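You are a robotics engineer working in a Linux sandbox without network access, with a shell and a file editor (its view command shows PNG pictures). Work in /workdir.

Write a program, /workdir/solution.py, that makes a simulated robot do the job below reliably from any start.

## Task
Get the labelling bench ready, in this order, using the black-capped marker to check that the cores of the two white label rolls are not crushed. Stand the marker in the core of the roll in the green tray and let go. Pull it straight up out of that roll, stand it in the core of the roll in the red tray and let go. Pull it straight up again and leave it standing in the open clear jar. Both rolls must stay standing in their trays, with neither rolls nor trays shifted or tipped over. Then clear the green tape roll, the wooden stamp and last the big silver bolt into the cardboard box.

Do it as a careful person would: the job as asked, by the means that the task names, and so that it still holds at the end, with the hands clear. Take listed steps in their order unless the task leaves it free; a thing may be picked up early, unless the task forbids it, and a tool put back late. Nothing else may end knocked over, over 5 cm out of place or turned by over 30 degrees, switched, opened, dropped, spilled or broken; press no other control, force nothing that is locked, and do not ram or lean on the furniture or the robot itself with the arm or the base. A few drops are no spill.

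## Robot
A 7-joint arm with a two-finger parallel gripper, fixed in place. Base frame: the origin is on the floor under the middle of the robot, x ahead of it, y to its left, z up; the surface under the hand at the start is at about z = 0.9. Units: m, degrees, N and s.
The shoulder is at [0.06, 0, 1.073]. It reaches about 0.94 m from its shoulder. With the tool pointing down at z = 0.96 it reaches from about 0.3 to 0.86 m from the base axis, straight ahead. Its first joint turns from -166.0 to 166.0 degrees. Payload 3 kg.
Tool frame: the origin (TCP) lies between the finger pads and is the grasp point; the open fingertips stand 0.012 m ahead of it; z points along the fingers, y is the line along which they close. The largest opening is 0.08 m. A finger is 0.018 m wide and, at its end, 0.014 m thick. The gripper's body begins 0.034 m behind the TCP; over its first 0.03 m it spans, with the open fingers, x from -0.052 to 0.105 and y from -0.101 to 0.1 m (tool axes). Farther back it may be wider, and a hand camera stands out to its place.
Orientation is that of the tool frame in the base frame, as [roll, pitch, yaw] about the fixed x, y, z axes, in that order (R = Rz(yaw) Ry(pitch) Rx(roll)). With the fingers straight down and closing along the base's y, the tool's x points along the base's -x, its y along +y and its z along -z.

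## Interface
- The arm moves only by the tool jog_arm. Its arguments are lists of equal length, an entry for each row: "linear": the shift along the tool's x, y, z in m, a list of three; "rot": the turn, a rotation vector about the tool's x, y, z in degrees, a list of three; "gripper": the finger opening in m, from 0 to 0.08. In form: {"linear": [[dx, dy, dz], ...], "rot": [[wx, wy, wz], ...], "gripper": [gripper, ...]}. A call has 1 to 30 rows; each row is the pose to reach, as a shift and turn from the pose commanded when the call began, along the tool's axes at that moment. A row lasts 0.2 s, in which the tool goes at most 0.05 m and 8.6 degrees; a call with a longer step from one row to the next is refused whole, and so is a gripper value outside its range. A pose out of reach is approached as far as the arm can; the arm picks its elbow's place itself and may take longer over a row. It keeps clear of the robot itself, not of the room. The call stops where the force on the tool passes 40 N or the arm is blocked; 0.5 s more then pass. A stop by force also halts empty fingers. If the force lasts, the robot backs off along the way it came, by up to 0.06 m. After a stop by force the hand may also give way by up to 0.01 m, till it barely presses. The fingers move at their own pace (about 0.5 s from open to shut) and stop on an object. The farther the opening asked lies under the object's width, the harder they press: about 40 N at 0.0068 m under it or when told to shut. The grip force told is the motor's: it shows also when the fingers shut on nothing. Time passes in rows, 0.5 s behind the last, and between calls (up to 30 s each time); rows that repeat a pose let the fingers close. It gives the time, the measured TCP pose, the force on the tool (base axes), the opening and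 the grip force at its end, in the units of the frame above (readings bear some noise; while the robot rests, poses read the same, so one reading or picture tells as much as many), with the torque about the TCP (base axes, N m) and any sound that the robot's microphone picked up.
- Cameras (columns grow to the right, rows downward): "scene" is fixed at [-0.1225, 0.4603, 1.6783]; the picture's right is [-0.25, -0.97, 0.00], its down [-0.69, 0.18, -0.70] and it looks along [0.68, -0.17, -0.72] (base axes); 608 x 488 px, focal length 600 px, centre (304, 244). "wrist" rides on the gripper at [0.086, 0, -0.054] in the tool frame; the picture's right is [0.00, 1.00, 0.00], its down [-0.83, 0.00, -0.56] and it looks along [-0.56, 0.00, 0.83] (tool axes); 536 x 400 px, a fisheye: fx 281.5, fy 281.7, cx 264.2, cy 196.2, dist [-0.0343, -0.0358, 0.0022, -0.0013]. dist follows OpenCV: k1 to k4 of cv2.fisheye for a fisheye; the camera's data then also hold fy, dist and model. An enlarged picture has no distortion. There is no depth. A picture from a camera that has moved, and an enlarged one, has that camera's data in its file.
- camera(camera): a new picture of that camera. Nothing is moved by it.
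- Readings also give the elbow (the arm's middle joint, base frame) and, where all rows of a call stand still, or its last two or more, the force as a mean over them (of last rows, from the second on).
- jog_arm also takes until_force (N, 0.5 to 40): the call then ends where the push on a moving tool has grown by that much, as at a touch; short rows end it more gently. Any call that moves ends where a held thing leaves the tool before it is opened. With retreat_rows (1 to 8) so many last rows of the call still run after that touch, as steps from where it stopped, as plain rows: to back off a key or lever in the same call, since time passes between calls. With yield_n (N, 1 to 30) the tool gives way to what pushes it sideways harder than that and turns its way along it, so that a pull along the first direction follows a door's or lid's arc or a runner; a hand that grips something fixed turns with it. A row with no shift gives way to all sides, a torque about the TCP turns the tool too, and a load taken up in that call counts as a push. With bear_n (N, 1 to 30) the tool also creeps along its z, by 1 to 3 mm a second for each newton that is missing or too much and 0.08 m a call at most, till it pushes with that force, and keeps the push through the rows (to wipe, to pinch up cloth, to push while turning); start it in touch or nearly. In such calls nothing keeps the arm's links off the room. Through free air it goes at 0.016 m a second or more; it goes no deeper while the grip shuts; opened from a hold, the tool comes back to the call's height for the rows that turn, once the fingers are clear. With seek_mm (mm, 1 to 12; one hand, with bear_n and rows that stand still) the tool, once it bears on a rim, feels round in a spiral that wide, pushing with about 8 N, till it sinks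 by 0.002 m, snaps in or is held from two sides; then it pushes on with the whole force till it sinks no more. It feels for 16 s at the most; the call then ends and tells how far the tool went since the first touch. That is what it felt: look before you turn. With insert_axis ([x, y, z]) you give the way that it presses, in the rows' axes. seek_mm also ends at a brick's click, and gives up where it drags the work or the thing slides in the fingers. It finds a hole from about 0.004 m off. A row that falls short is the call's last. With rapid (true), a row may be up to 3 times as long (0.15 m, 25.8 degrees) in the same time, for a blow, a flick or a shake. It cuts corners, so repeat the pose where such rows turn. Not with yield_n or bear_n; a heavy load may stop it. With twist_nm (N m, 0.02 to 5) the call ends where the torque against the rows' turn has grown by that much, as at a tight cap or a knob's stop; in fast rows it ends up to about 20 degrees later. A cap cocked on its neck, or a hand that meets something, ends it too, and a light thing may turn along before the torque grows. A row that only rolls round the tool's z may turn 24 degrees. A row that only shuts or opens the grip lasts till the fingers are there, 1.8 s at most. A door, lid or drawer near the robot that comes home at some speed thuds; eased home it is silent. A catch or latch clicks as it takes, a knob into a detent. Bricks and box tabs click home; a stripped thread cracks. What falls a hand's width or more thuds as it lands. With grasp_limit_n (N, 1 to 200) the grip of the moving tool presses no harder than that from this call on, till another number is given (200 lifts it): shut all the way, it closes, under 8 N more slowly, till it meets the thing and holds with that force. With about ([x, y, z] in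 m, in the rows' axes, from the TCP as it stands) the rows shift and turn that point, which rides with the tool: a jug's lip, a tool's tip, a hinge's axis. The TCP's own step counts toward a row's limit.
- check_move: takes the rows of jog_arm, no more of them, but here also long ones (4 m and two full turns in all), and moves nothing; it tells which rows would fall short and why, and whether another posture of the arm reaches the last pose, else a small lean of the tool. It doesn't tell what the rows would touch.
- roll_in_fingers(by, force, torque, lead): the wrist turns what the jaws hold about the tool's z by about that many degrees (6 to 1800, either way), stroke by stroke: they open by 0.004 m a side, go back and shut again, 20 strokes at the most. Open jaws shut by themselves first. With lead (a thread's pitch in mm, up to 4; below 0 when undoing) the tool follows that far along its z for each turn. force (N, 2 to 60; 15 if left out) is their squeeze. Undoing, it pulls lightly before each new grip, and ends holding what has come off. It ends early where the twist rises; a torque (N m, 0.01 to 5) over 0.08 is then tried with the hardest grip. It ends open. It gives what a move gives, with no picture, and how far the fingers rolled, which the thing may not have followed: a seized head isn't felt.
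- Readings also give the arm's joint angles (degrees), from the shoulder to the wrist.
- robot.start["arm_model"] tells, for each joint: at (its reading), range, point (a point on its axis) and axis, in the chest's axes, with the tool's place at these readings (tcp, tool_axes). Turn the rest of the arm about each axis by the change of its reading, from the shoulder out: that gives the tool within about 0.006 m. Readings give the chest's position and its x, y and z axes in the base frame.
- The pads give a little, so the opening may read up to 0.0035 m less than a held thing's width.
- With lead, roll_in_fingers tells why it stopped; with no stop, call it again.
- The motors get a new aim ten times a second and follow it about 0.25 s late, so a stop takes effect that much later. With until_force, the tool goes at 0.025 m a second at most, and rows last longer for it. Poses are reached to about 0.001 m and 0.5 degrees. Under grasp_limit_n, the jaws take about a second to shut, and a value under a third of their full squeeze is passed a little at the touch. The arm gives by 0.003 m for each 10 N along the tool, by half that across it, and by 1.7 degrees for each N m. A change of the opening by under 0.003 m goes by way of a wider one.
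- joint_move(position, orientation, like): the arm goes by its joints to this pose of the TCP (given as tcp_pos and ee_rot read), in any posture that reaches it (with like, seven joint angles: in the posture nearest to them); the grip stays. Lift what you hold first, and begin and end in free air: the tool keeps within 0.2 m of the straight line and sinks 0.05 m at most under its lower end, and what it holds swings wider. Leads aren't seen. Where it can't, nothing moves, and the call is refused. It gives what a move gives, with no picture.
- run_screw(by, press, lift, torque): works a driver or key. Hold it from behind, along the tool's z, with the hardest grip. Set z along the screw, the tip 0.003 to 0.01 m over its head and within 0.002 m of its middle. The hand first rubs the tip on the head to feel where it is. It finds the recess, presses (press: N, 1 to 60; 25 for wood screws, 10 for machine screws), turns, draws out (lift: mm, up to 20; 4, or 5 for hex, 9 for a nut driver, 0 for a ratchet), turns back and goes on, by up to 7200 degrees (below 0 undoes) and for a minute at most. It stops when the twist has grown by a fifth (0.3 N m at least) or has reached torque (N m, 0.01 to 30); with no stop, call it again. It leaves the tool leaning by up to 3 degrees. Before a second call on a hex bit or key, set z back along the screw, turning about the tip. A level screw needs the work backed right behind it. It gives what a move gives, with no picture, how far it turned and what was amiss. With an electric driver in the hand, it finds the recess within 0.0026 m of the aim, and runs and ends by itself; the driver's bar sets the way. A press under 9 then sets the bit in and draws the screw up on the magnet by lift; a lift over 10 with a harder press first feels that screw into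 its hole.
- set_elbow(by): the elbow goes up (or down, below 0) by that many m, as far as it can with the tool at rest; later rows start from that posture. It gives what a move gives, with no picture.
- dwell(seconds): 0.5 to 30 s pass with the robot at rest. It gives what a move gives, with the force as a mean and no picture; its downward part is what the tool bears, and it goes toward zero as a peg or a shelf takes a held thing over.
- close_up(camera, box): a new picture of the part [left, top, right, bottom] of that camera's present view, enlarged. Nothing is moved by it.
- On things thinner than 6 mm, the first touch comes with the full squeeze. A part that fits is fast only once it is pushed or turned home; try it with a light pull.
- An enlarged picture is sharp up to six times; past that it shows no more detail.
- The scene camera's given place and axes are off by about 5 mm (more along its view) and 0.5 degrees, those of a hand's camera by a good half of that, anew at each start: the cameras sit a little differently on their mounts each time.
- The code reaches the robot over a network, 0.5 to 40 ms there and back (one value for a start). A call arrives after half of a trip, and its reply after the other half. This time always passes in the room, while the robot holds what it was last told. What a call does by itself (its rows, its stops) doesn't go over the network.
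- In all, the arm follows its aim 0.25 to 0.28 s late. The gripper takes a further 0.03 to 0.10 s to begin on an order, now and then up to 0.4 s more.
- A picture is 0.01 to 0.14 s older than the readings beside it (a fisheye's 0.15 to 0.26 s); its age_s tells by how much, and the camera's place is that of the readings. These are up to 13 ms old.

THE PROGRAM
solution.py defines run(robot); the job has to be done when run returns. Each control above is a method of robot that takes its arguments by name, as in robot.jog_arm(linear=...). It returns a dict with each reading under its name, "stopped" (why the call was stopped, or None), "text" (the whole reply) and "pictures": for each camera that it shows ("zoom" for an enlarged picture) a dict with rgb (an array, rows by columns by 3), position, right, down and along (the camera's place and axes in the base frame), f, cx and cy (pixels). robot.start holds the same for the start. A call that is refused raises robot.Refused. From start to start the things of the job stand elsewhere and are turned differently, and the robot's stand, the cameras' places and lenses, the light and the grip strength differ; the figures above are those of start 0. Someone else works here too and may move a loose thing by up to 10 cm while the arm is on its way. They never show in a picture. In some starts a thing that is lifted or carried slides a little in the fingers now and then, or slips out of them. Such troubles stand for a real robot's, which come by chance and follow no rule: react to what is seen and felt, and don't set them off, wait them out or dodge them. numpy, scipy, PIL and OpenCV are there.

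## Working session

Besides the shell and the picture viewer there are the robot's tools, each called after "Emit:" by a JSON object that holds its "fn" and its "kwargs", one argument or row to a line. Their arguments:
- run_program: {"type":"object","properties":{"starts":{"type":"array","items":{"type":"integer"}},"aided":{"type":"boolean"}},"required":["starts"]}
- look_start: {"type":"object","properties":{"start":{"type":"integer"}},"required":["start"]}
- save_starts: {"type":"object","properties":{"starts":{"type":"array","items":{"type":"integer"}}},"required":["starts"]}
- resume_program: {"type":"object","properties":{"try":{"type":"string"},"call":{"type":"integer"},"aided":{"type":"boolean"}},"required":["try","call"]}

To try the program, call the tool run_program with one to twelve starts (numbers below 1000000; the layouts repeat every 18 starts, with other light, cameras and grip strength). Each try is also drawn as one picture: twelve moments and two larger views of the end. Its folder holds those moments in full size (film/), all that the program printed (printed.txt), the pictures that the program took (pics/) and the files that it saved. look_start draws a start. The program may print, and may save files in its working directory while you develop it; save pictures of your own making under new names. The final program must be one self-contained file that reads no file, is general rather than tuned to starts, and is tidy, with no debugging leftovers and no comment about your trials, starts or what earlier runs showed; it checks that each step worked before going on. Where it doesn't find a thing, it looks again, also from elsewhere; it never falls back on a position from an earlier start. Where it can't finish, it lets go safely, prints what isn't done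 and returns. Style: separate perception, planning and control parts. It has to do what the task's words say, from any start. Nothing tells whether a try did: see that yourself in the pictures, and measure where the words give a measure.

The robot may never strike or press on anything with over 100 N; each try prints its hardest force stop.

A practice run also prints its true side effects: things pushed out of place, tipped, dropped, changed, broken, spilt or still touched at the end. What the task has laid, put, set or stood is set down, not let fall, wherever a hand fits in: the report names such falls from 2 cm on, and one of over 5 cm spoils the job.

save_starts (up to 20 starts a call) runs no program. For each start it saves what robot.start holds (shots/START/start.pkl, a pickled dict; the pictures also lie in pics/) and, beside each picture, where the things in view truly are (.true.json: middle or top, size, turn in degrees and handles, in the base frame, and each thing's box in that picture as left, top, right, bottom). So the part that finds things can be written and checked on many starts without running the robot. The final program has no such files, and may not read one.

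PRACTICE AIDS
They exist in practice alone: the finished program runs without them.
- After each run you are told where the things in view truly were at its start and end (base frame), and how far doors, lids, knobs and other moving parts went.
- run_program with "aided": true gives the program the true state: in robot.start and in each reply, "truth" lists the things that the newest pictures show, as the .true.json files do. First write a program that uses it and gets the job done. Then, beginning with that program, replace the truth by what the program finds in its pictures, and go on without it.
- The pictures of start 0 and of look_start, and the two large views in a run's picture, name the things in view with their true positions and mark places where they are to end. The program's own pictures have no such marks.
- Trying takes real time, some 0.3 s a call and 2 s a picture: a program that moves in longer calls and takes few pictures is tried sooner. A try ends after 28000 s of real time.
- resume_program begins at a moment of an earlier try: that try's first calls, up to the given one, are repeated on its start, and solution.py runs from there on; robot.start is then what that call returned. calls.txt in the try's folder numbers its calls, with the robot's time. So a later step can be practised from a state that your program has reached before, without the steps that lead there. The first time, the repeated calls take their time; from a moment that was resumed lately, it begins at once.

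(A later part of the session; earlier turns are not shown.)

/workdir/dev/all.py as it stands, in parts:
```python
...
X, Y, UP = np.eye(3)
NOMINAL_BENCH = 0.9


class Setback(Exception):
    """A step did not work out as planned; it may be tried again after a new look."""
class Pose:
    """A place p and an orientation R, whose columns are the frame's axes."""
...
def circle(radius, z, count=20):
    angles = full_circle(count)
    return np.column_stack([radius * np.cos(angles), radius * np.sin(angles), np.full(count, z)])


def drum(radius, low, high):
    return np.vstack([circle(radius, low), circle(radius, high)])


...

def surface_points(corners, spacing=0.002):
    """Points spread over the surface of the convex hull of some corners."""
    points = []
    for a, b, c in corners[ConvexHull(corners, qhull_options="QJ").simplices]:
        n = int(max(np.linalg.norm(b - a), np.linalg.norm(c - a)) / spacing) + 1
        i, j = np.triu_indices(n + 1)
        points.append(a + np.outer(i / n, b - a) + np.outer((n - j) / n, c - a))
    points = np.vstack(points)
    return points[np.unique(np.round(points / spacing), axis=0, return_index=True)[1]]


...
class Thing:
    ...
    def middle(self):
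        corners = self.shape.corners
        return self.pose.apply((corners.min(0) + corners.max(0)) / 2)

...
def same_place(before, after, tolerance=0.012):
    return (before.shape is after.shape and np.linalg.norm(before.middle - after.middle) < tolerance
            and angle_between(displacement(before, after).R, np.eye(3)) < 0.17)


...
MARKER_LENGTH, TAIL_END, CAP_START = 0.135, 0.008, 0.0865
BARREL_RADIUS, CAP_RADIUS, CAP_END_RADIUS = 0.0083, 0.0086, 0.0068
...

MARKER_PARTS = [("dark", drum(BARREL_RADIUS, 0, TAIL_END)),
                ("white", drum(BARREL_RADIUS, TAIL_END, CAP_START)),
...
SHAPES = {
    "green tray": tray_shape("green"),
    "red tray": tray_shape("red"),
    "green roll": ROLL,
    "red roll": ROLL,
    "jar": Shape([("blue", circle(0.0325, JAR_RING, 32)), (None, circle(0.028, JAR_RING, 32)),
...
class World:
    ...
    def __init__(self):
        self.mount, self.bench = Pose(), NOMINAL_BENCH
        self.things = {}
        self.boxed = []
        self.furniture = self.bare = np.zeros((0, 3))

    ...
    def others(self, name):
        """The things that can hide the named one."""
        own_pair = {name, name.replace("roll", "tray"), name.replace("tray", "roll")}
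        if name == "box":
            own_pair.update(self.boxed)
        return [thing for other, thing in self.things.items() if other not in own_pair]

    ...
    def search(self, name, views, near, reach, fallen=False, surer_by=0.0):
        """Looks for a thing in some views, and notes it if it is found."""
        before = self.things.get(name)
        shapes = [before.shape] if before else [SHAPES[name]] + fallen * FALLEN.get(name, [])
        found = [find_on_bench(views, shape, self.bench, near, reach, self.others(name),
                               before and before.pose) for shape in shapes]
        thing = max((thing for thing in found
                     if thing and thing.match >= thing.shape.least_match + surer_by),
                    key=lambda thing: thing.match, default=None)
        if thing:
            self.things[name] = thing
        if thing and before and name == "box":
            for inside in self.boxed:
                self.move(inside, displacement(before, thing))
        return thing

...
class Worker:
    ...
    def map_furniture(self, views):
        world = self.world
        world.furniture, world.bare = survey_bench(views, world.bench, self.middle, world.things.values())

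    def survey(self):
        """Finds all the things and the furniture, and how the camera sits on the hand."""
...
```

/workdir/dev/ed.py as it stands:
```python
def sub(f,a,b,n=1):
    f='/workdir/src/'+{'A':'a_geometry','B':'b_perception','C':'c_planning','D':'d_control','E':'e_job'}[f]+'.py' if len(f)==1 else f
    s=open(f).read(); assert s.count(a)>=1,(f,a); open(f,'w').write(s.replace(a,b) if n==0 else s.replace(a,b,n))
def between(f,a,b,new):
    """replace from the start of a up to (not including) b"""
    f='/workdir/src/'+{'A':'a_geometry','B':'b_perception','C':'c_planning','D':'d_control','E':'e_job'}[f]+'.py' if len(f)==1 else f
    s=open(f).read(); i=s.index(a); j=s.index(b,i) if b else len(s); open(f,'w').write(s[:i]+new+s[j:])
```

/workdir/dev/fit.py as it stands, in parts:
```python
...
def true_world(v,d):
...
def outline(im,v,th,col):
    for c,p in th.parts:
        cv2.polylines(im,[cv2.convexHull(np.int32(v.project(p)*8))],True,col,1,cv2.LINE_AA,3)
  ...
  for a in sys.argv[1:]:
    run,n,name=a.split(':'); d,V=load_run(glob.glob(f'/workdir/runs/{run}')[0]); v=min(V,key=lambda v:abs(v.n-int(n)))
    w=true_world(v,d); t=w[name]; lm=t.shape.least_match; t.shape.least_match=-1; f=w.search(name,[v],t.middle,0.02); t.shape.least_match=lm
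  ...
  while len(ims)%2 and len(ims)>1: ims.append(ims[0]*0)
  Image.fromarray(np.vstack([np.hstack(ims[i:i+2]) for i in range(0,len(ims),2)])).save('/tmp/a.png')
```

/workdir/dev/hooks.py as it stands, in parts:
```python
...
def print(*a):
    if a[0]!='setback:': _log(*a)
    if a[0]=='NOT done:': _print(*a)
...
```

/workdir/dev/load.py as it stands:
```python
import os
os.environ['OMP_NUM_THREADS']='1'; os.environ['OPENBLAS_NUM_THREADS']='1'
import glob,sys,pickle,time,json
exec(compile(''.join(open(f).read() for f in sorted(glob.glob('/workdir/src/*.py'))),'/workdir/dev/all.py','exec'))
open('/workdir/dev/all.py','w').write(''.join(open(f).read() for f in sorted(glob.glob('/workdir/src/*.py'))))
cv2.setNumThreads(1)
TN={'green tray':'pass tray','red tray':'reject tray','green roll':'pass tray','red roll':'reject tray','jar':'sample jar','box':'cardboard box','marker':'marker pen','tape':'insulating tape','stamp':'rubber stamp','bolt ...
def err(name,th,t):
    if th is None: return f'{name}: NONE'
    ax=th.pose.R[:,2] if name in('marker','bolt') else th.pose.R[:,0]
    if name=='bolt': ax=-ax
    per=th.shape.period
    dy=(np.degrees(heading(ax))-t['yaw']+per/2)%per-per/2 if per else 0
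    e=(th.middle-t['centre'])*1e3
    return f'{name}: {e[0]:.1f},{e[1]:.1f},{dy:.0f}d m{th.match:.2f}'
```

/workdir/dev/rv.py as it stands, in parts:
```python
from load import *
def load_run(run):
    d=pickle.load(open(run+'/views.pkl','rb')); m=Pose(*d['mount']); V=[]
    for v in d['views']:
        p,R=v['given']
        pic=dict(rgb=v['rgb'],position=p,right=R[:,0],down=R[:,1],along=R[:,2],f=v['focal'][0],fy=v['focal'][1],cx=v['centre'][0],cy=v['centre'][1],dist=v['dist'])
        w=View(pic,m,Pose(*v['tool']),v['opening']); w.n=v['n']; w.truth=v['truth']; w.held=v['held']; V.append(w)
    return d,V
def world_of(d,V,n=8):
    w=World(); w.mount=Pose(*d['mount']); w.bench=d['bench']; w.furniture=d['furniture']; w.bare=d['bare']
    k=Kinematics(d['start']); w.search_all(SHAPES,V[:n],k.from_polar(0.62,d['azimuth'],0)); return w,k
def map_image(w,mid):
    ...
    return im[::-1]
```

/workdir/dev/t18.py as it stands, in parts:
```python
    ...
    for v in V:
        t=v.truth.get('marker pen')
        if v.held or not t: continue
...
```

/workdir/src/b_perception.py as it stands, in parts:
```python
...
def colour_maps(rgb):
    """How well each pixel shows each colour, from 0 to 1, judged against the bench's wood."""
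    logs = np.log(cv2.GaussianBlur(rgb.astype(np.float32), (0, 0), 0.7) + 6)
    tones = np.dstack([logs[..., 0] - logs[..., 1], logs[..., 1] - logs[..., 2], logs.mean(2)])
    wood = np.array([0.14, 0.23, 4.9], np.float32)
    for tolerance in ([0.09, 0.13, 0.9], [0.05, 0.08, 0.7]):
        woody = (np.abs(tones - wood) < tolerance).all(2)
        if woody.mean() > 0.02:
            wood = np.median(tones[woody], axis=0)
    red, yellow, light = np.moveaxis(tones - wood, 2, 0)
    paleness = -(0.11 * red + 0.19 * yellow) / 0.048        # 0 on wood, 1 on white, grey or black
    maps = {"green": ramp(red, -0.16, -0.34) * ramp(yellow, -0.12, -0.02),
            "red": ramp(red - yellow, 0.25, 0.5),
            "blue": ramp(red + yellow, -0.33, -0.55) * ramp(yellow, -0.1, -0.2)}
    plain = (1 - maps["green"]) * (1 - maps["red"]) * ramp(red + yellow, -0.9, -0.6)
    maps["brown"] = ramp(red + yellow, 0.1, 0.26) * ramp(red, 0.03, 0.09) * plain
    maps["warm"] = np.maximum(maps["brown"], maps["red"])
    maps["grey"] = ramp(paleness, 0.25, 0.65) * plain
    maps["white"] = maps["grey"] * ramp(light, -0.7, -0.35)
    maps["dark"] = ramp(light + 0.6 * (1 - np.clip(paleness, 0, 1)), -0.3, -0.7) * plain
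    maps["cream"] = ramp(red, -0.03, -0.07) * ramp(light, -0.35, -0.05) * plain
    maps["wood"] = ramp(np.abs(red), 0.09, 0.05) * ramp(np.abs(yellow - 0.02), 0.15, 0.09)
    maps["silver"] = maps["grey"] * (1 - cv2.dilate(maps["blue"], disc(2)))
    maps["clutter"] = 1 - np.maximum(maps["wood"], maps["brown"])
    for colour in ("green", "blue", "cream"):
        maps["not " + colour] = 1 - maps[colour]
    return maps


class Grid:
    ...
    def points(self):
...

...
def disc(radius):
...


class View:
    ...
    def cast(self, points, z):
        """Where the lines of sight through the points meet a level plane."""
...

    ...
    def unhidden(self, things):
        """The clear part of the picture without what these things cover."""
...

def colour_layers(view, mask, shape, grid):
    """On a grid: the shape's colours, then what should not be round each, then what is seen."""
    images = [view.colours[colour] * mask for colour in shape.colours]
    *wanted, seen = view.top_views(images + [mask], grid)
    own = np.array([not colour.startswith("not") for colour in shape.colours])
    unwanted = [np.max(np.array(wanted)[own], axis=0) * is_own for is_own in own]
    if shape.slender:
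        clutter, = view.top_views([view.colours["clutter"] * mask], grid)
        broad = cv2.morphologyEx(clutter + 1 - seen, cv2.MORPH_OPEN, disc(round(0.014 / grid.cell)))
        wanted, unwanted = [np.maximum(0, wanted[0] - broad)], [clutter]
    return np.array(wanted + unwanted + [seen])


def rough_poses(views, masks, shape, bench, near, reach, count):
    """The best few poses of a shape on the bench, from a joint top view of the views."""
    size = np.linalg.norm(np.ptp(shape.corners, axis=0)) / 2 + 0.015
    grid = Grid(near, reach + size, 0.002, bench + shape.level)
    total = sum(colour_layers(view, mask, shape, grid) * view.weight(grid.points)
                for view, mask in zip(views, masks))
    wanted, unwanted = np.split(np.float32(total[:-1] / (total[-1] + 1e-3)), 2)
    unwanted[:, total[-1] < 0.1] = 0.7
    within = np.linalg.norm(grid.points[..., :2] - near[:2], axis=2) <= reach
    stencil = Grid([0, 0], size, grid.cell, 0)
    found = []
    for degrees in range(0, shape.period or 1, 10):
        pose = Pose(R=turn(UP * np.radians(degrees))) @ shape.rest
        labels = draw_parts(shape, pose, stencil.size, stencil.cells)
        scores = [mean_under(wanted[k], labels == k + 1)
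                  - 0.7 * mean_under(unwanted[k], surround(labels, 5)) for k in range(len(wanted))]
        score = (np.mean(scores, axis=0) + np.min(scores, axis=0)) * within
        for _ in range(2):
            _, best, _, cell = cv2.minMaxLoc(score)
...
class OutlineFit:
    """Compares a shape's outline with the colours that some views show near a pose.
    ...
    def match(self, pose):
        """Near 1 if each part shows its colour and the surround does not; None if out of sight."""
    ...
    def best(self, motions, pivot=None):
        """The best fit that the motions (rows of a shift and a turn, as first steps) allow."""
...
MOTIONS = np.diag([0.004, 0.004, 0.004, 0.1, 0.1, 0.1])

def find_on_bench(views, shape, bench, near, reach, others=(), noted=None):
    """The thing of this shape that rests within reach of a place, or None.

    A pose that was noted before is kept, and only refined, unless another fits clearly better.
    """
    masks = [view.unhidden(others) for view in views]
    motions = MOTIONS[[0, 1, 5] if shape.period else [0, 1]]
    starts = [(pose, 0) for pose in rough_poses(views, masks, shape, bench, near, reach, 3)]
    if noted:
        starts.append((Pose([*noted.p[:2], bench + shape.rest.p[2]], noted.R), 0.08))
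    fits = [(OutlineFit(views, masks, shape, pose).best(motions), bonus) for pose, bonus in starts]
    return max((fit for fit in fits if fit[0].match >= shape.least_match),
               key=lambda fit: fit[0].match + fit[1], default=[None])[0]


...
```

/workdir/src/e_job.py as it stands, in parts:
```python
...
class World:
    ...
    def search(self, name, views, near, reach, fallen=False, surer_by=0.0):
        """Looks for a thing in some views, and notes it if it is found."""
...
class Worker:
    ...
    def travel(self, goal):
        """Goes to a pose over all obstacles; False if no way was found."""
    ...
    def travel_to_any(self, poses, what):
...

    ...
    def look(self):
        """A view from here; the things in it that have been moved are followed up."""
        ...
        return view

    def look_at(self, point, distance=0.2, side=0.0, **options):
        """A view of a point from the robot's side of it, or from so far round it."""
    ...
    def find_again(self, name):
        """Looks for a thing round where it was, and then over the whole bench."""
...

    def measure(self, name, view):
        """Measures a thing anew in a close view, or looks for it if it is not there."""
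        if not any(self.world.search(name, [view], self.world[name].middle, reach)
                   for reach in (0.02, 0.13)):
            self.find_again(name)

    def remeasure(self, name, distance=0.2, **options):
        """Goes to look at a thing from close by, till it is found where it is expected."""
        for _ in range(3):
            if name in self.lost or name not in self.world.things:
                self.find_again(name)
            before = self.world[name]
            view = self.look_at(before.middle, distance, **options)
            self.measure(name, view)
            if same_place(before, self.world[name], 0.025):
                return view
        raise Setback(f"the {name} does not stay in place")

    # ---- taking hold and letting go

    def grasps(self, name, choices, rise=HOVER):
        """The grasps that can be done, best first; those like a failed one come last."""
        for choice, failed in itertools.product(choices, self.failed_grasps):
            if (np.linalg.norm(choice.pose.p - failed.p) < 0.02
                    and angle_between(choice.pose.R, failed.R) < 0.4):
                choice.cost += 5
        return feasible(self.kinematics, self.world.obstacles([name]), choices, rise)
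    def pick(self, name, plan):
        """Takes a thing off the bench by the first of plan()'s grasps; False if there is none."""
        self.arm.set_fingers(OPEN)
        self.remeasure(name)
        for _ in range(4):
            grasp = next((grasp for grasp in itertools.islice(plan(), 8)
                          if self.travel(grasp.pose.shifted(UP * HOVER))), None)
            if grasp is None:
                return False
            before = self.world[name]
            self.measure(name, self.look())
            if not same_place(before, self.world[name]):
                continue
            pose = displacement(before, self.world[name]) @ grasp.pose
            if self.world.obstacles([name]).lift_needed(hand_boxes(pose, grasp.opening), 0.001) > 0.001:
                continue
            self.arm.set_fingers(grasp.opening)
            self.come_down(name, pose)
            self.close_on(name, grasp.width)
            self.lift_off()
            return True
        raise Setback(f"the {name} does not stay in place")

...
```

```bash
tail -7 /tmp/bash_jobs.1000/af7ecea52ea4/stdout | sed 's/np.float64//g'
```

```text
    """replace from the start of a up to (not including) b"""
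    f='/workdir/src/'+{'A':'a_geometry','B':'b_perception','C':'c_planning','D':'d_control','E':'e_job'}[f]+'.py' if len(f)==1 else f
    s=open(f).read(); i=s.index(a); j=s.index(b,i) if b else len(s); open(f,'w').write(s[:i]+new+s[j:])
179 [((0.42), '/021_start6', 88), ((0.44), '/021_start0', 77), ((0.5), '020_start76', 147), ((0.52), '020_start76', 109), ((0.57), '/021_start1', 26), ((0.58), '021_start13', 36), ((0.59), '/021_start6', 84), ((0.59), '020_start82', 25), ((0.59), '020_start83', 33), ((0.6), '/021_start9', 102), ((0.6), '020_start83', 25), ((0.61), '/021_start1', 34)] [0.599 0.74  0.83 ]
372 [((0.79), '020_start76', 56), ((0.76), '020_start79', 46), ((0.72), '/021_start6', 88), ((0.72), '/021_start1', 47), ((0.7), '021_start12', 51), ((0.69), '020_start88', 41), ((0.68), '020_start84', 58), ((0.67), '020_start88', 46), ((0.66), '020_start88', 289), ((0.66), '020_start73', 45), ((0.65), '020_start84', 258), ((0.65), '/021_start3', 395), ((0.64), '020_start82', 77), ((0.64), '/021_start5', 49), ((0.63), '020_start88', 282)] 250
179 [((0.34), '020_start83', 33), ((0.35), '/021_start0', 77), ((0.36), '020_start83', 25), ((0.42), '/021_start6', 88), ((0.5), '/021_start1', 26), ((0.5), '/021_start5', 36), ((0.5), '020_start76', 147), ((0.51), '020_start76', 109), ((0.52), '021_start13', 36), ((0.53), '020_start82', 25), ((0.54), '020_start85', 8), ((0.56), '/021_start1', 34)] [0.529 0.72  0.82 ]
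349 [((0.71), '020_start76', 56), ((0.66), '020_start79', 46), ((0.53), '020_start80', 74), ((0.5), '020_start72', 46), ((0.48), '020_start73', 45), ((0.47), '020_start88', 41), ((0.47), '020_start82', 77), ((0.46), '021_start12', 51), ((0.46), '/021_start1', 47), ((0.45), '020_start84', 58), ((0.45), '/021_start5', 36), ((0.44), '020_start88', 46), ((0.41), '020_start88', 282), ((0.41), '/021_start6', 124), ((0.4), '/021_start6', 115)] 14
```

```bash
cd /workdir/dev && cat > t19.py <<'EOF'
import sys
from rv import *
from fit import true_world, outline
from PIL import Image
sh=SHAPES['marker']; sh.least_match=-1
ims=[]
for a in sys.argv[1:]:
    kind,r,n=a.split(':'); d,V=load_run('/workdir/runs/'+r); v=[v for v in V if v.n==int(n)][0]
    w=true_world(v,d); oth=w.others('marker'); t=v.truth['marker pen']
    if kind=='T':
        m=w['marker']; f=OutlineFit([v],[v.unhidden(oth)],sh,m.pose).best(MOTIONS[[0,1,5]])
    else:
        if t['centre'][2]<0.912: oth=oth+[w['marker']]
        near=v.cast(v.camera.p+v.camera.R[:,2],d['bench'])
        f=find_on_bench([v],sh,d['bench'],near,0.25,oth)
    im=v.rgb.copy(); outline(im,v,f,(255,0,0)); cv2.putText(im,f'{a} {f.match:.2f}',(5,20),0,0.6,(255,255,0),2); ims.append(im)
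    print(a,round(f.match,2),f.middle.round(3))
Image.fromarray(np.vstack([np.hstack(ims[i:i+2]) for i in range(0,len(ims),2)])).save('/tmp/a.png')
EOF
python t19.py F:020_start76:56 F:020_start79:46 F:020_start80:74 F:020_start72:46 T:020_start83:33 T:020_start83:25 T:021_start6:88 T:020_start76:147
```

```text
F:020_start76:56 0.71 [0.115 0.385 0.91 ]
F:020_start79:46 0.66 [0.308 0.329 0.91 ]
F:020_start80:74 0.53 [0.323 0.239 0.91 ]
F:020_start72:46 0.5 [0.314 0.321 0.91 ]
T:020_start83:33 0.34 [0.445 0.14  0.91 ]
T:020_start83:25 0.36 [0.447 0.141 0.91 ]
T:021_start6:88 0.42 [0.369 0.301 0.91 ]
T:020_start76:147 0.5 [0.391 0.601 0.91 ]
```

View /tmp/a.png

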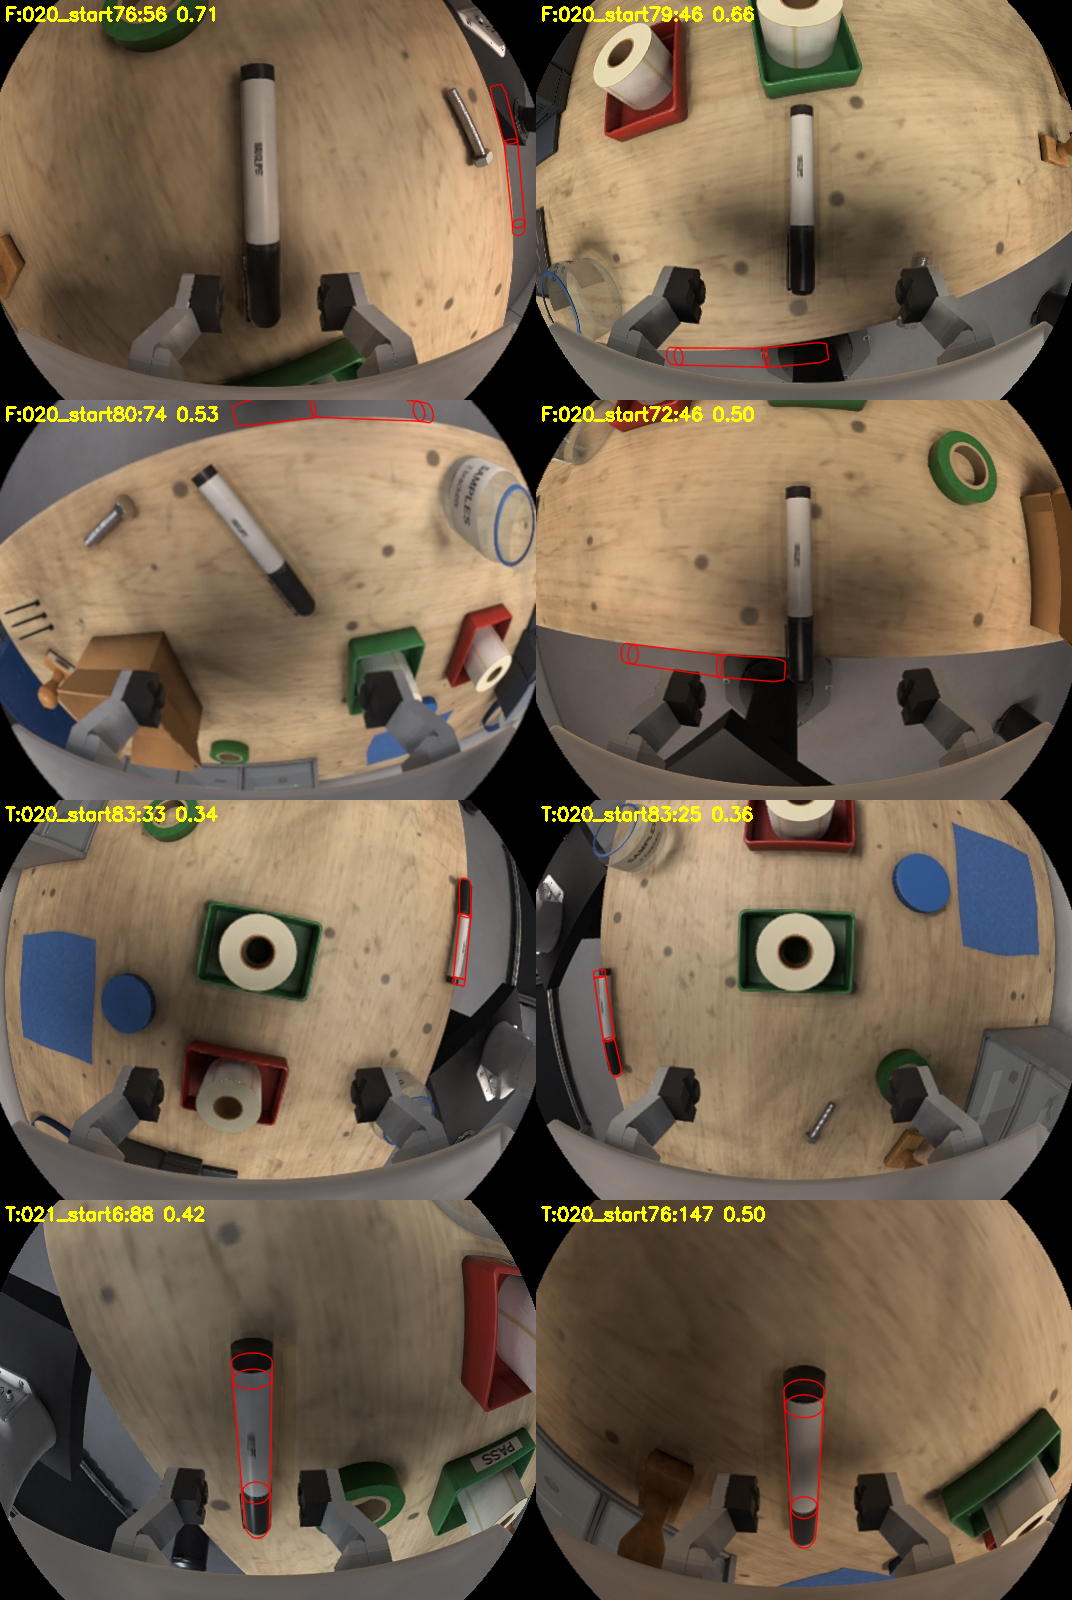

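```bash
cd /workdir/dev && python - <<'EOF'
from ed import *
sub('B','''    unwanted = [np.max(np.array(wanted)[own], axis=0) * is_own for is_own in own]
''','''    any_own = np.max(np.array(wanted)[own], axis=0)
    unwanted = [(MIX * any_own + (1 - MIX) * image) * is_own for image, is_own in zip(wanted, own)]
''')
sub('B','def colour_layers','MIX = 0.5\n\n\ndef colour_layers')
sub('B','''def rough_poses(views, masks, shape, bench, near, reach, count):
    """The best few poses of a shape on the bench, from a joint top view of the views."""''',
'''def rough_poses(views, masks, shape, bench, near, reach, edges, count=3):
    """The best few poses of a shape on the bench, from a joint top view of the views."""''')
sub('B','''    within = np.linalg.norm(grid.points[..., :2] - near[:2], axis=2) <= reach
''','''    within = np.linalg.norm(grid.points[..., :2] - near[:2], axis=2) <= reach
    within &= inside(edges, grid.points)
''')
sub('B','''def find_on_bench(views, shape, bench, near, reach, others=(), noted=None):
    """The thing of this shape that rests within reach of a place, or None.
''','''def find_on_bench(views, shape, bench, near, reach, edges=NO_EDGES, others=(), noted=None):
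    """The thing of this shape that rests within reach of a place and inside some edges, or None.
''')
sub('B','near, reach, 3)]','near, reach, edges)]')
sub('B','''    return max((fit for fit in fits if fit[0].match >= shape.least_match),
               key=lambda fit: fit[0].match + fit[1], default=[None])[0]''','''    good = [(thing, bonus) for thing, bonus in fits
            if thing.match >= shape.least_match and inside(edges, thing.middle)]
    return max(good, key=lambda fit: fit[0].match + fit[1], default=[None])[0]''')
sub('A','''def surface_points(''','''def inside(edges, points):
    """Whether points lie within the edges (rows of a normal and an offset) of a level polygon."""
    return (points[..., :2] @ edges[:, :2].T + edges[:, 2] < 0).all(-1)


def surface_points(''')
sub('A','NOMINAL_BENCH = 0.9\n','NOMINAL_BENCH = 0.9\nNO_EDGES = np.zeros((0, 3))\n')
sub('E','''        self.mount, self.bench = Pose(), NOMINAL_BENCH
''','''        self.mount, self.bench, self.edges = Pose(), NOMINAL_BENCH, NO_EDGES
''')
sub('E','''self.bench, near, reach, self.others(name),''','''self.bench, near, reach, self.edges, self.others(name),''')
sub('E','''world.things.values())
''','''world.things.values())
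        world.edges = ConvexHull(world.bare[:, :2]).equations
''')
EOF
cat > t20.py <<'EOF'
from rv import *
from PIL import Image
ims=[]
for r in sorted(glob.glob('/workdir/runs/020_start*')):
    d,V=load_run(r); b=d['bare'][:,:2]
    rect=cv2.minAreaRect(np.float32(b)); H=ConvexHull(b); print(r[-7:],np.round(rect[0],3),np.round(rect[1],3),round(rect[2]),round(H.volume/np.prod(rect[1]),2),len(H.equations))
    im=np.zeros((260,260,3),np.uint8); f=lambda p:tuple(np.int32([(p[0]+0.2)*160,(0.8-p[1])*160]))
    for p in b: cv2.circle(im,f(p),0,(160,120,60),-1)
    cv2.polylines(im,[np.array([f(p) for p in b[H.vertices]])],True,(255,255,255)); cv2.circle(im,f([0.06,0]),int(0.9*160),(0,255,0))
    ims.append(im)
Image.fromarray(np.vstack([np.hstack(ims[i:i+4]) for i in range(0,12,4)])).save('/tmp/a.png')
EOF
python t20.py
```

```text
start57 [0.427 0.601] [0.645 1.431] 45 0.83 13
start72 [0.477 0.611] [0.656 1.375] 45 0.84 16
start73 [ 0.674 -0.089] [1.104 0.64 ] 90 0.92 11
start76 [0.193 0.762] [0.645 1.295] 45 0.85 14
start77 [ 0.729 -0.025] [1.136 0.632] 90 0.95 7
start79 [0.489 0.605] [0.656 1.346] 45 0.83 17
start80 [0.392 0.638] [0.645 1.431] 45 0.83 13
start82 [0.468 0.624] [0.659 1.419] 46 0.84 16
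start83 [0.47  0.559] [0.639 1.42 ] 45 0.83 13
start84 [0.392 0.565] [0.645 1.437] 45 0.85 12
start85 [0.508 0.584] [0.656 1.403] 45 0.84 14
start88 [0.425 0.536] [0.645 1.442] 45 0.84 11
```

View /tmp/a.png

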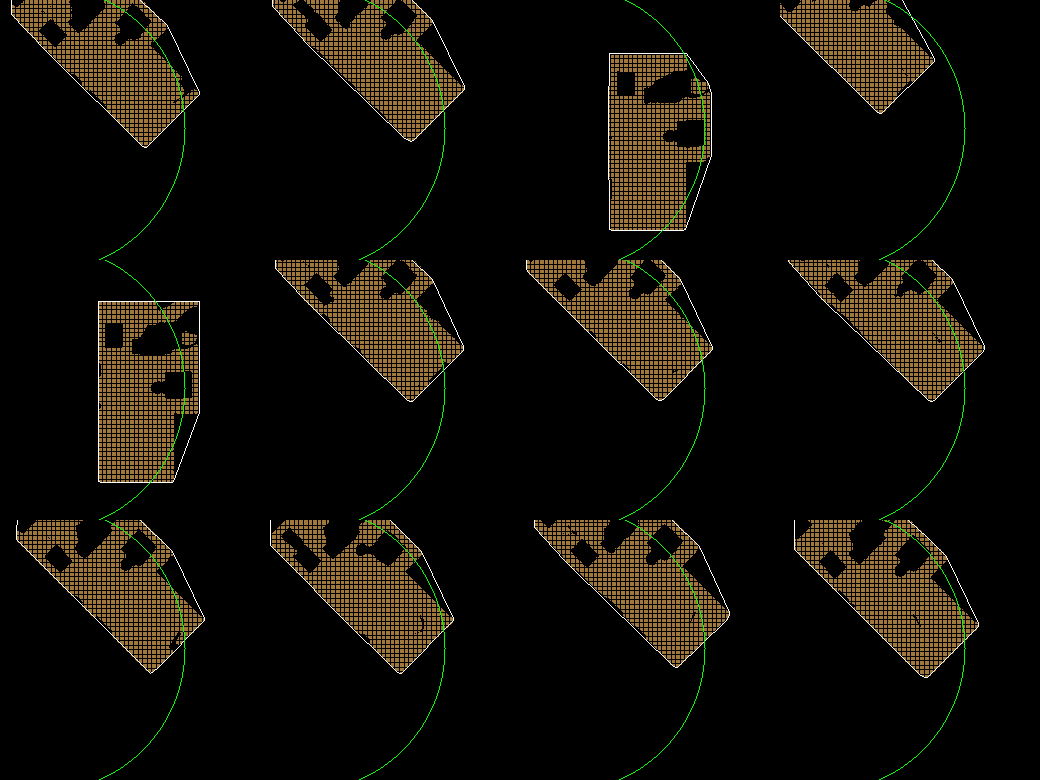

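```bash
cd /workdir/dev && cat > t18.py <<'EOF'
import sys
import load
from rv import *
from fit import true_world
load.MIX=float(sys.argv[1])
runs=sorted(glob.glob('/workdir/runs/021_start*'))+sorted(glob.glob('/workdir/runs/020_start*'))
T=[];F=[];D=[]
sh=SHAPES['marker']; sh.least_match=-1
rng=np.random.default_rng(0)
for r in runs:
    d,V=load_run(r); E=ConvexHull(d['bare'][:,:2]).equations
    D.append(min((round(float(-(E[:,:2]@t['centre'][:2]+E[:,2]).max()),3),n,r[-7:]) for v in V for n,t in v.truth.items() if 0.89<t['centre'][2]<0.946))
    for v in V:
        t=v.truth.get('marker pen')
        if v.held or not t: continue
        lying=t['centre'][2]<0.912
        if not lying and rng.random()>0.25: continue
        if lying and v.n<33 and rng.random()>0.3: continue
        w=true_world(v,d); oth=w.others('marker')
        if lying:
            m=w['marker']; f=OutlineFit([v],[v.unhidden(oth)],sh,m.pose)
            if f.match(m.pose) is not None and np.linalg.norm(m.middle-v.camera.p)<0.45:
                T.append((round(float(f.best(MOTIONS[[0,1,5]]).match),2),r[-11:],v.n))
            oth=oth+[m]
        near=v.cast(v.camera.p+v.camera.R[:,2],d['bench'])
        f=find_on_bench([v],sh,d['bench'],near,0.25,E,oth)
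        if f: F.append((round(float(f.match),2),r[-11:],v.n))
T.sort();F.sort(reverse=True)
print(sorted(D)[:6]);print(len(T),T[:8],np.percentile([t[0] for t in T],[5,25,50]));print(len(F),F[:15],sum(f[0]>0.4 for f in F))
EOF
(python t18.py 0 > /tmp/m0.txt 2>&1 &) ; timeout 570 python t18.py 0.5 > /tmp/m5.txt 2>&1; sleep 3; cat /tmp/m0.txt /tmp/m5.txt
```

```text
(no output)
```

```bash
cd /workdir/dev; python t18.py 0.5 > /tmp/m5.txt 2>&1; cat /tmp/m0.txt /tmp/m5.txt
```

```text
Still running in the background as job /tmp/bash_jobs.1000/129e781e767f (pid 7190).
```

```bash
cat /tmp/m0.txt /tmp/m5.txt; top -bn1 | head -12
```

```text
[(0.01, 'marker pen', 'start83'), (0.013, 'bolt', '_start9'), (0.018, 'bolt', 'start12'), (0.018, 'bolt', 'start84'), (0.025, 'marker pen', 'start13'), (0.028, 'bolt', 'start79')]
179 [(0.42, '/021_start6', 88), (0.44, '/021_start0', 77), (0.5, '020_start76', 147), (0.52, '020_start76', 109), (0.57, '/021_start1', 26), (0.58, '021_start13', 36), (0.59, '/021_start6', 84), (0.59, '020_start82', 25)] [0.599 0.74  0.83 ]
200 [(0.76, '020_start79', 46), (0.66, '020_start72', 46), (0.64, '020_start82', 77), (0.62, '020_start85', 152), (0.62, '020_start73', 90), (0.61, '020_start82', 85), (0.6, '020_start76', 213), (0.59, '021_start12', 226), (0.59, '020_start82', 56), (0.58, '021_start13', 389), (0.58, '020_start57', 5), (0.58, '/021_start5', 24), (0.57, '021_start13', 23), (0.57, '020_start85', 20), (0.57, '020_start72', 4)] 52
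[(0.01, 'marker pen', 'start83'), (0.013, 'bolt', '_start9'), (0.018, 'bolt', 'start12'), (0.018, 'bolt', 'start84'), (0.025, 'marker pen', 'start13'), (0.028, 'bolt', 'start79')]
179 [(0.39, '/021_start0', 77), (0.42, '/021_start6', 88), (0.5, '020_start76', 147), (0.51, '020_start76', 109), (0.53, '/021_start1', 26), (0.53, '020_start83', 33), (0.55, '020_start83', 25), (0.55, '021_start13', 36)] [0.578 0.74  0.82 ]
185 [(0.75, '020_start79', 46), (0.64, '020_start82', 85), (0.59, '020_start82', 77), (0.59, '020_start72', 46), (0.58, '020_start82', 56), (0.49, '020_start73', 90), (0.47, '020_start82', 280), (0.46, '020_start76', 213), (0.46, '020_start72', 20), (0.45, '021_start12', 226), (0.44, '020_start85', 152), (0.44, '020_start57', 5), (0.43, '/021_start5', 76), (0.42, '021_start13', 389), (0.42, '021_start12', 187)] 26
top - 22:43:50 up  6:26,  0 users,  load average: 0.19, 0.83, 1.23
Tasks: 72 total, 1 running, 71 sleep, 0 d-sleep, 0 stopped, 0 zombie
%Cpu(s):  0.0 us,  2.3 sy,  0.0 ni, 93.2 id,  2.3 wa,  0.0 hi,  0.0 si,  2.3 st 
MiB Mem :   3987.3 total,   3684.2 free,    328.7 used,    196.8 buff/cache     
MiB Swap:      0.0 total,      0.0 free,      0.0 used.   3658.6 avail Mem 

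  PID USER      PR  NI    VIRT    RES    SHR S  %CPU  %MEM     TIME+ COMMAND
  438 root      20   0   19520  13800   5548 S   4.9   0.3   2:31.83 python3.13
    1 root      10 -10   68172  13272   9632 S   0.0   0.3   2:19.76 process_a+
    2 root      20   0       0      0      0 S   0.0   0.0   0:00.01 kthreadd
    3 root      20   0       0      0      0 S   0.0   0.0   0:00.00 pool_work+
    4 root       0 -20       0      0      0 I   0.0   0.0   0:00.00 kworker/R+
```

```bash
cd /workdir/dev; sed -i "s/near,0.25,oth)/near,0.25,E,oth)/; s/^    w=true_world(v,d);/    E=ConvexHull(d['bare'][:,:2]).equations; w=true_world(v,d);/; s/print(a,round(f.match,2),f.middle.round(3))/print(a,round(f.match,2),f.middle.round(3),'inside by',-(E[:,:2]@f.middle[:2]+E[:,2]).max())/" t19.py; python t19.py F:020_start79:46 F:020_start82:85 F:020_start82:77 F:020_start72:46 F:020_start82:56 F:020_start73:90 F:020_start76:213 F:020_start72:20
```

```text
F:020_start79:46 0.75 [0.308 0.329 0.91 ] inside by 0.0022467178297063684
F:020_start82:85 0.64 [0.285 0.352 0.911] inside by 0.006903651410339495
F:020_start82:77 0.59 [0.272 0.363 0.911] inside by 0.005410026118709221
F:020_start72:46 0.59 [0.314 0.321 0.91 ] inside by 0.003888039808194299
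F:020_start82:56 0.58 [0.379 0.266 0.911] inside by 0.008850646073465529
F:020_start73:90 0.49 [0.754 0.239 0.91 ] inside by 0.2041513973064274
F:020_start76:213 0.46 [0.102 1.025 0.91 ] inside by 0.18234038182857337
F:020_start72:20 0.46 [0.84  0.532 0.91 ] inside by 0.0962004239851193
```

View /tmp/a.png

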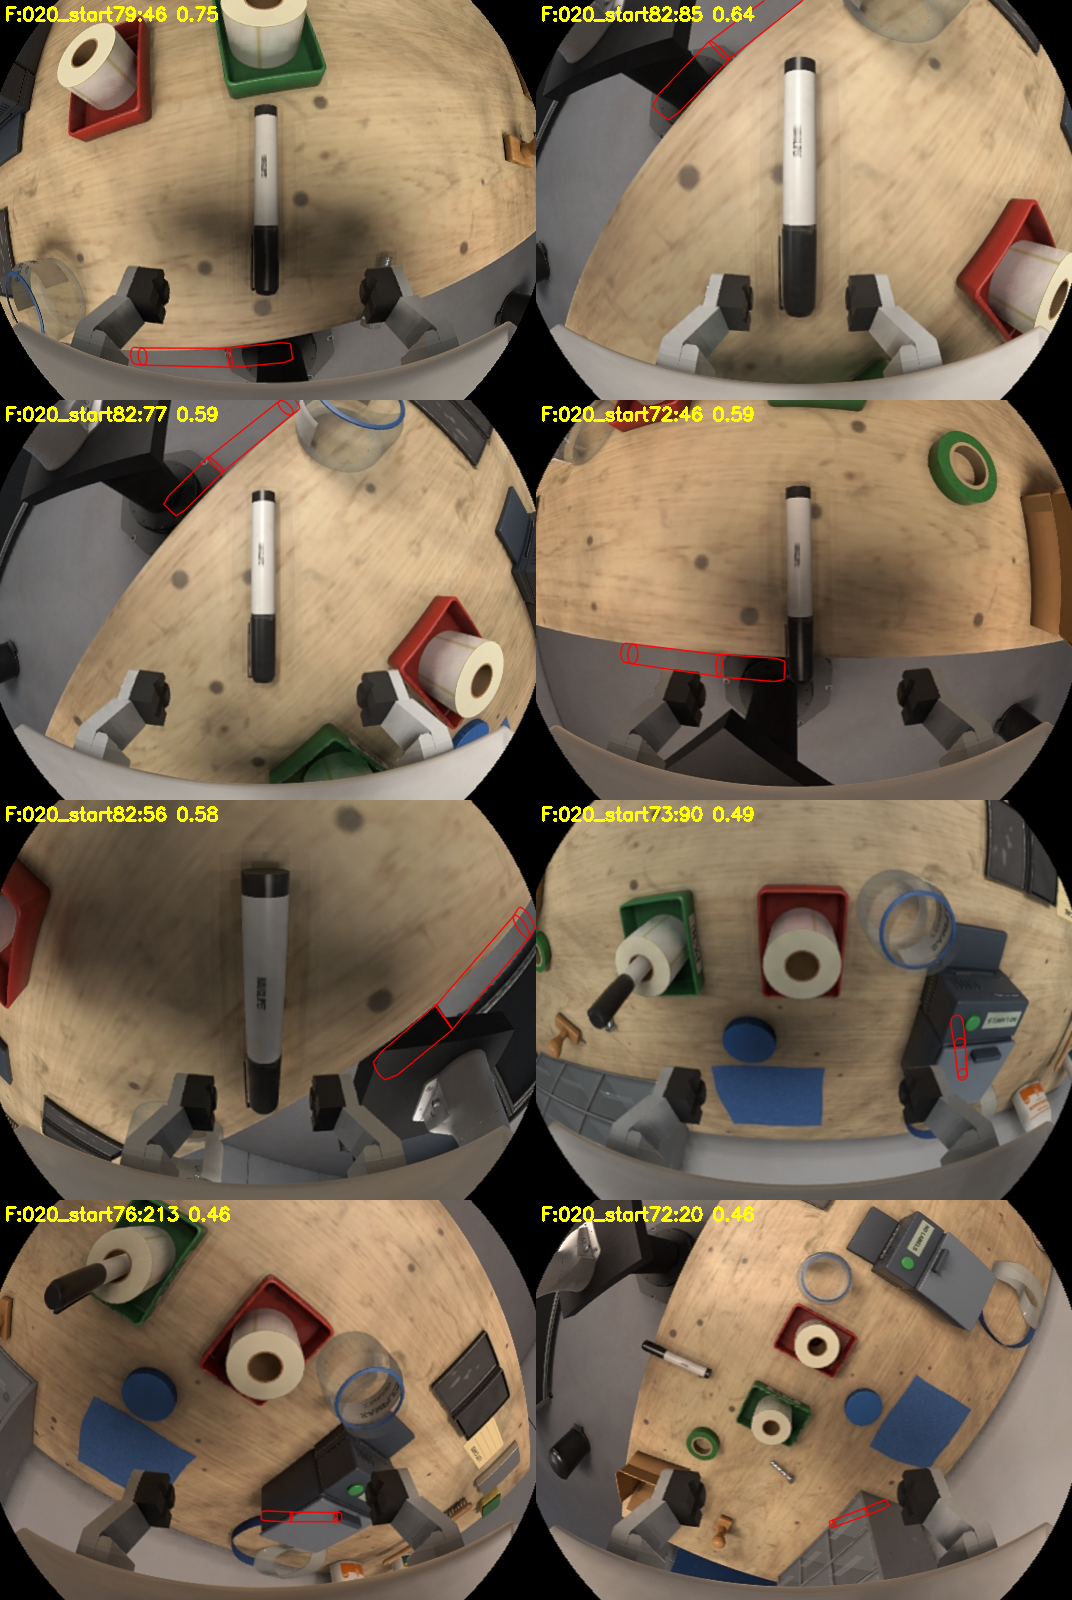

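```bash
cd /workdir/dev; python - <<'EOF'
from ed import *
sub('A','MARKER_PARTS = [("dark", drum(BARREL_RADIUS, 0, TAIL_END)),','MARKER_PARTS = [("dark speck", drum(BARREL_RADIUS, 0, TAIL_END)),')
sub('B','''    maps["cream"] =''','''    maps["dark speck"] = cv2.dilate(maps["dark"], disc(1))
    maps["cream"] =''')
EOF
(python t18.py 0 > /tmp/m0.txt 2>&1 &) ; python t18.py 0.5 > /tmp/m5.txt 2>&1; sleep 20; cat /tmp/m0.txt /tmp/m5.txt
```

```text
Still running in the background as job /tmp/bash_jobs.1000/15d94a0b309a (pid 7341).
```

```bash
cat /tmp/m0.txt /tmp/m5.txt
```

```text
[(0.01, 'marker pen', 'start83'), (0.013, 'bolt', '_start9'), (0.018, 'bolt', 'start12'), (0.018, 'bolt', 'start84'), (0.025, 'marker pen', 'start13'), (0.028, 'bolt', 'start79')]
172 [(0.24, '/021_start0', 8), (0.26, '/021_start1', 26), (0.3, '021_start13', 36), (0.37, '/021_start6', 88), (0.41, '020_start83', 33), (0.44, '/021_start0', 77), (0.44, '021_start12', 9), (0.45, '020_start76', 147)] [0.48  0.698 0.77 ]
268 [(0.6, '020_start76', 213), (0.59, '021_start12', 226), (0.48, '020_start83', 176), (0.48, '020_start76', 101), (0.48, '020_start72', 119), (0.48, '/021_start1', 135), (0.47, '020_start85', 152), (0.47, '/021_start1', 248), (0.46, '021_start12', 187), (0.46, '020_start85', 161), (0.45, '/021_start9', 360), (0.44, '020_start57', 326), (0.44, '/021_start1', 161), (0.43, '020_start85', 20), (0.43, '020_start84', 134)] 27
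[(0.01, 'marker pen', 'start83'), (0.013, 'bolt', '_start9'), (0.018, 'bolt', 'start12'), (0.018, 'bolt', 'start84'), (0.025, 'marker pen', 'start13'), (0.028, 'bolt', 'start79')]
172 [(0.21, '/021_start0', 8), (0.23, '/021_start1', 26), (0.24, '020_start83', 33), (0.28, '021_start13', 36), (0.32, '020_start83', 25), (0.37, '/021_start6', 88), (0.4, '/021_start0', 77), (0.41, '021_start12', 9)] [0.446 0.68  0.765]
232 [(0.43, '021_start12', 226), (0.43, '020_start76', 213), (0.38, '/021_start1', 161), (0.37, '020_start84', 134), (0.35, '021_start13', 389), (0.35, '020_start57', 5), (0.34, '020_start85', 20), (0.34, '020_start76', 101), (0.34, '/021_start5', 8), (0.33, '020_start77', 123), (0.33, '/021_start1', 135), (0.32, '021_start13', 125), (0.31, '021_start13', 169), (0.31, '020_start85', 161), (0.29, '020_start83', 5)] 2
```

```bash
cd /workdir/dev; python - <<'EOF'
from ed import *
sub('A','MARKER_PARTS = [("dark speck", drum','MARKER_PARTS = [("dark", drum')
sub('B','''    maps["dark speck"] = cv2.dilate(maps["dark"], disc(1))
''','')
sub('B','MIX = 0.5\n\n\n','')
sub('B','''    own = np.array([not colour.startswith("not") for colour in shape.colours])
    any_own = np.max(np.array(wanted)[own], axis=0)
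    unwanted = [(MIX * any_own + (1 - MIX) * image) * is_own for image, is_own in zip(wanted, own)]
''','''    own = [not colour.startswith("not") for colour in shape.colours]
    any_own = np.max(list(itertools.compress(wanted, own)), axis=0)
    unwanted = [(image + any_own) / 2 * is_own for image, is_own in zip(wanted, own)]
''')
between('E','    def measure(self, name, view):','    # ---- taking hold','''    def measure(self, name, view, tolerance=0.012):
        """Measures a thing anew in a view from here; tells whether it is where it was noted."""
        before = self.world[name]
        if any(self.world.search(name, [view], before.middle, reach) for reach in (0.02, 0.13)):
            return same_place(before, self.world[name], tolerance)
        self.find_again(name)
        return same_place(before, self.world[name], tolerance) and self.travel(view.tool)

    def remeasure(self, name, distance=0.2, **options):
        """Goes to look at a thing from close by, till it is found where it is expected."""
        for _ in range(3):
            if name in self.lost or name not in self.world.things:
                self.find_again(name)
            before = self.world[name]
            view = self.look_at(before.middle, distance, **options)
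            if self.measure(name, view, 0.025) and same_place(before, self.world[name], 0.025):
                return view
        self.lost.add(name)
        raise Setback(f"the {name} does not stay in place")

''')
sub('E','''            self.measure(name, self.look())
            if not same_place(before, self.world[name]):
                continue
''','''            if not (self.measure(name, self.look()) and same_place(before, self.world[name])):
                continue
''')
EOF
grep -n "self.measure(" ../src/e_job.py
```

```text
238:            if self.measure(name, view, 0.025) and same_place(before, self.world[name], 0.025):
263:            if not (self.measure(name, self.look()) and same_place(before, self.world[name])):
599:            self.measure("box", self.look())
```

```bash
cd /workdir/dev; python - <<'EOF'
from ed import *
between('E','    def measure(self, name, view, tol','    def remeasure','''    def measure(self, name, view):
        """Measures a thing anew in a view from here, or else goes to look for it and comes back."""
        if not any(self.world.search(name, [view], self.world[name].middle, reach)
                   for reach in (0.02, 0.13)):
            self.find_again(name)
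            self.travel_to_any([view.tool], "where the hand was")

''')
sub('E','''            if self.measure(name, view, 0.025) and same_place(before, self.world[name], 0.025):
''','''            self.measure(name, view)
            if same_place(before, self.world[name], 0.025):
''')
sub('E','''            if not (self.measure(name, self.look()) and same_place(before, self.world[name])):
''','''            self.measure(name, self.look())
            if not same_place(before, self.world[name]):
''')
EOF
sed -n 228,276p ../src/e_job.py; grep -n "def \|^class" sim.py | head -60
```

```text
            self.travel_to_any([view.tool], "where the hand was")

    def remeasure(self, name, distance=0.2, **options):
        """Goes to look at a thing from close by, till it is found where it is expected."""
        for _ in range(3):
            if name in self.lost or name not in self.world.things:
                self.find_again(name)
            before = self.world[name]
            view = self.look_at(before.middle, distance, **options)
            self.measure(name, view)
            if same_place(before, self.world[name], 0.025):
                return view
        self.lost.add(name)
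        raise Setback(f"the {name} does not stay in place")

    # ---- taking hold and letting go

    def grasps(self, name, choices, rise=HOVER):
        """The grasps that can be done, best first; those like a failed one come last."""
        for choice, failed in itertools.product(choices, self.failed_grasps):
            if (np.linalg.norm(choice.pose.p - failed.p) < 0.02
                    and angle_between(choice.pose.R, failed.R) < 0.4):
                choice.cost += 5
        return feasible(self.kinematics, self.world.obstacles([name]), choices, rise)

    def pick(self, name, plan):
        """Takes a thing off the bench by the first of plan()'s grasps; False if there is none."""
        self.arm.set_fingers(OPEN)
        self.remeasure(name)
        for _ in range(4):
            grasp = next((grasp for grasp in itertools.islice(plan(), 8)
                          if self.travel(grasp.pose.shifted(UP * HOVER))), None)
            if grasp is None:
                return False
            before = self.world[name]
            self.measure(name, self.look())
            if not same_place(before, self.world[name]):
                continue
            pose = displacement(before, self.world[name]) @ grasp.pose
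            if self.world.obstacles([name]).lift_needed(hand_boxes(pose, grasp.opening), 0.001) > 0.001:
                continue
            self.arm.set_fingers(grasp.opening)
            self.come_down(name, pose)
            self.close_on(name, grasp.width)
            self.lift_off()
            return True
        raise Setback(f"the {name} does not stay in place")

    def lift_off(self):
7:def truth_of(start):
15:def thing_of(n,t):
17:def frame(T): return Pose([*T['pass tray']['centre'][:2],0],turn(UP*np.radians(T['pass tray']['yaw'])))
18:def furniture(start,T):
29:class Fake:
31:    def __init__(s,start):
35:    def read(s,stopped=None):
37:    def jog_arm(s,linear,rot,gripper,**o):
46:    def check_move(s,**k): return {'text':''}
47:    def set_elbow(s,by):
51:    def joint_move(s,position,orientation,like):
53:class V0:
54:    def __init__(s): s.tool=Pose()
55:    def unhidden(s,*a): return None
56:def simulate(start,seed=0,verbose=False,change=None):
72:        def work_azimuth(s,scene): return np.mean([s.kinematics.polar(things[n].middle)[1] for n in('red tray','box')])
73:        def recalibrate(s,v): pass
74:        def map_furniture(s,v): s.world.furniture,s.world.bare=fur,bare
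75:        def look(s): return V0()
76:        def close_on(s,n,w):
78:        def let_go(s,o):
80:        def look_into_box(s):
82:        def carry_over_box(s,n):
84:    def search(s,name,views,near,reach,fallen=False,**k):
```

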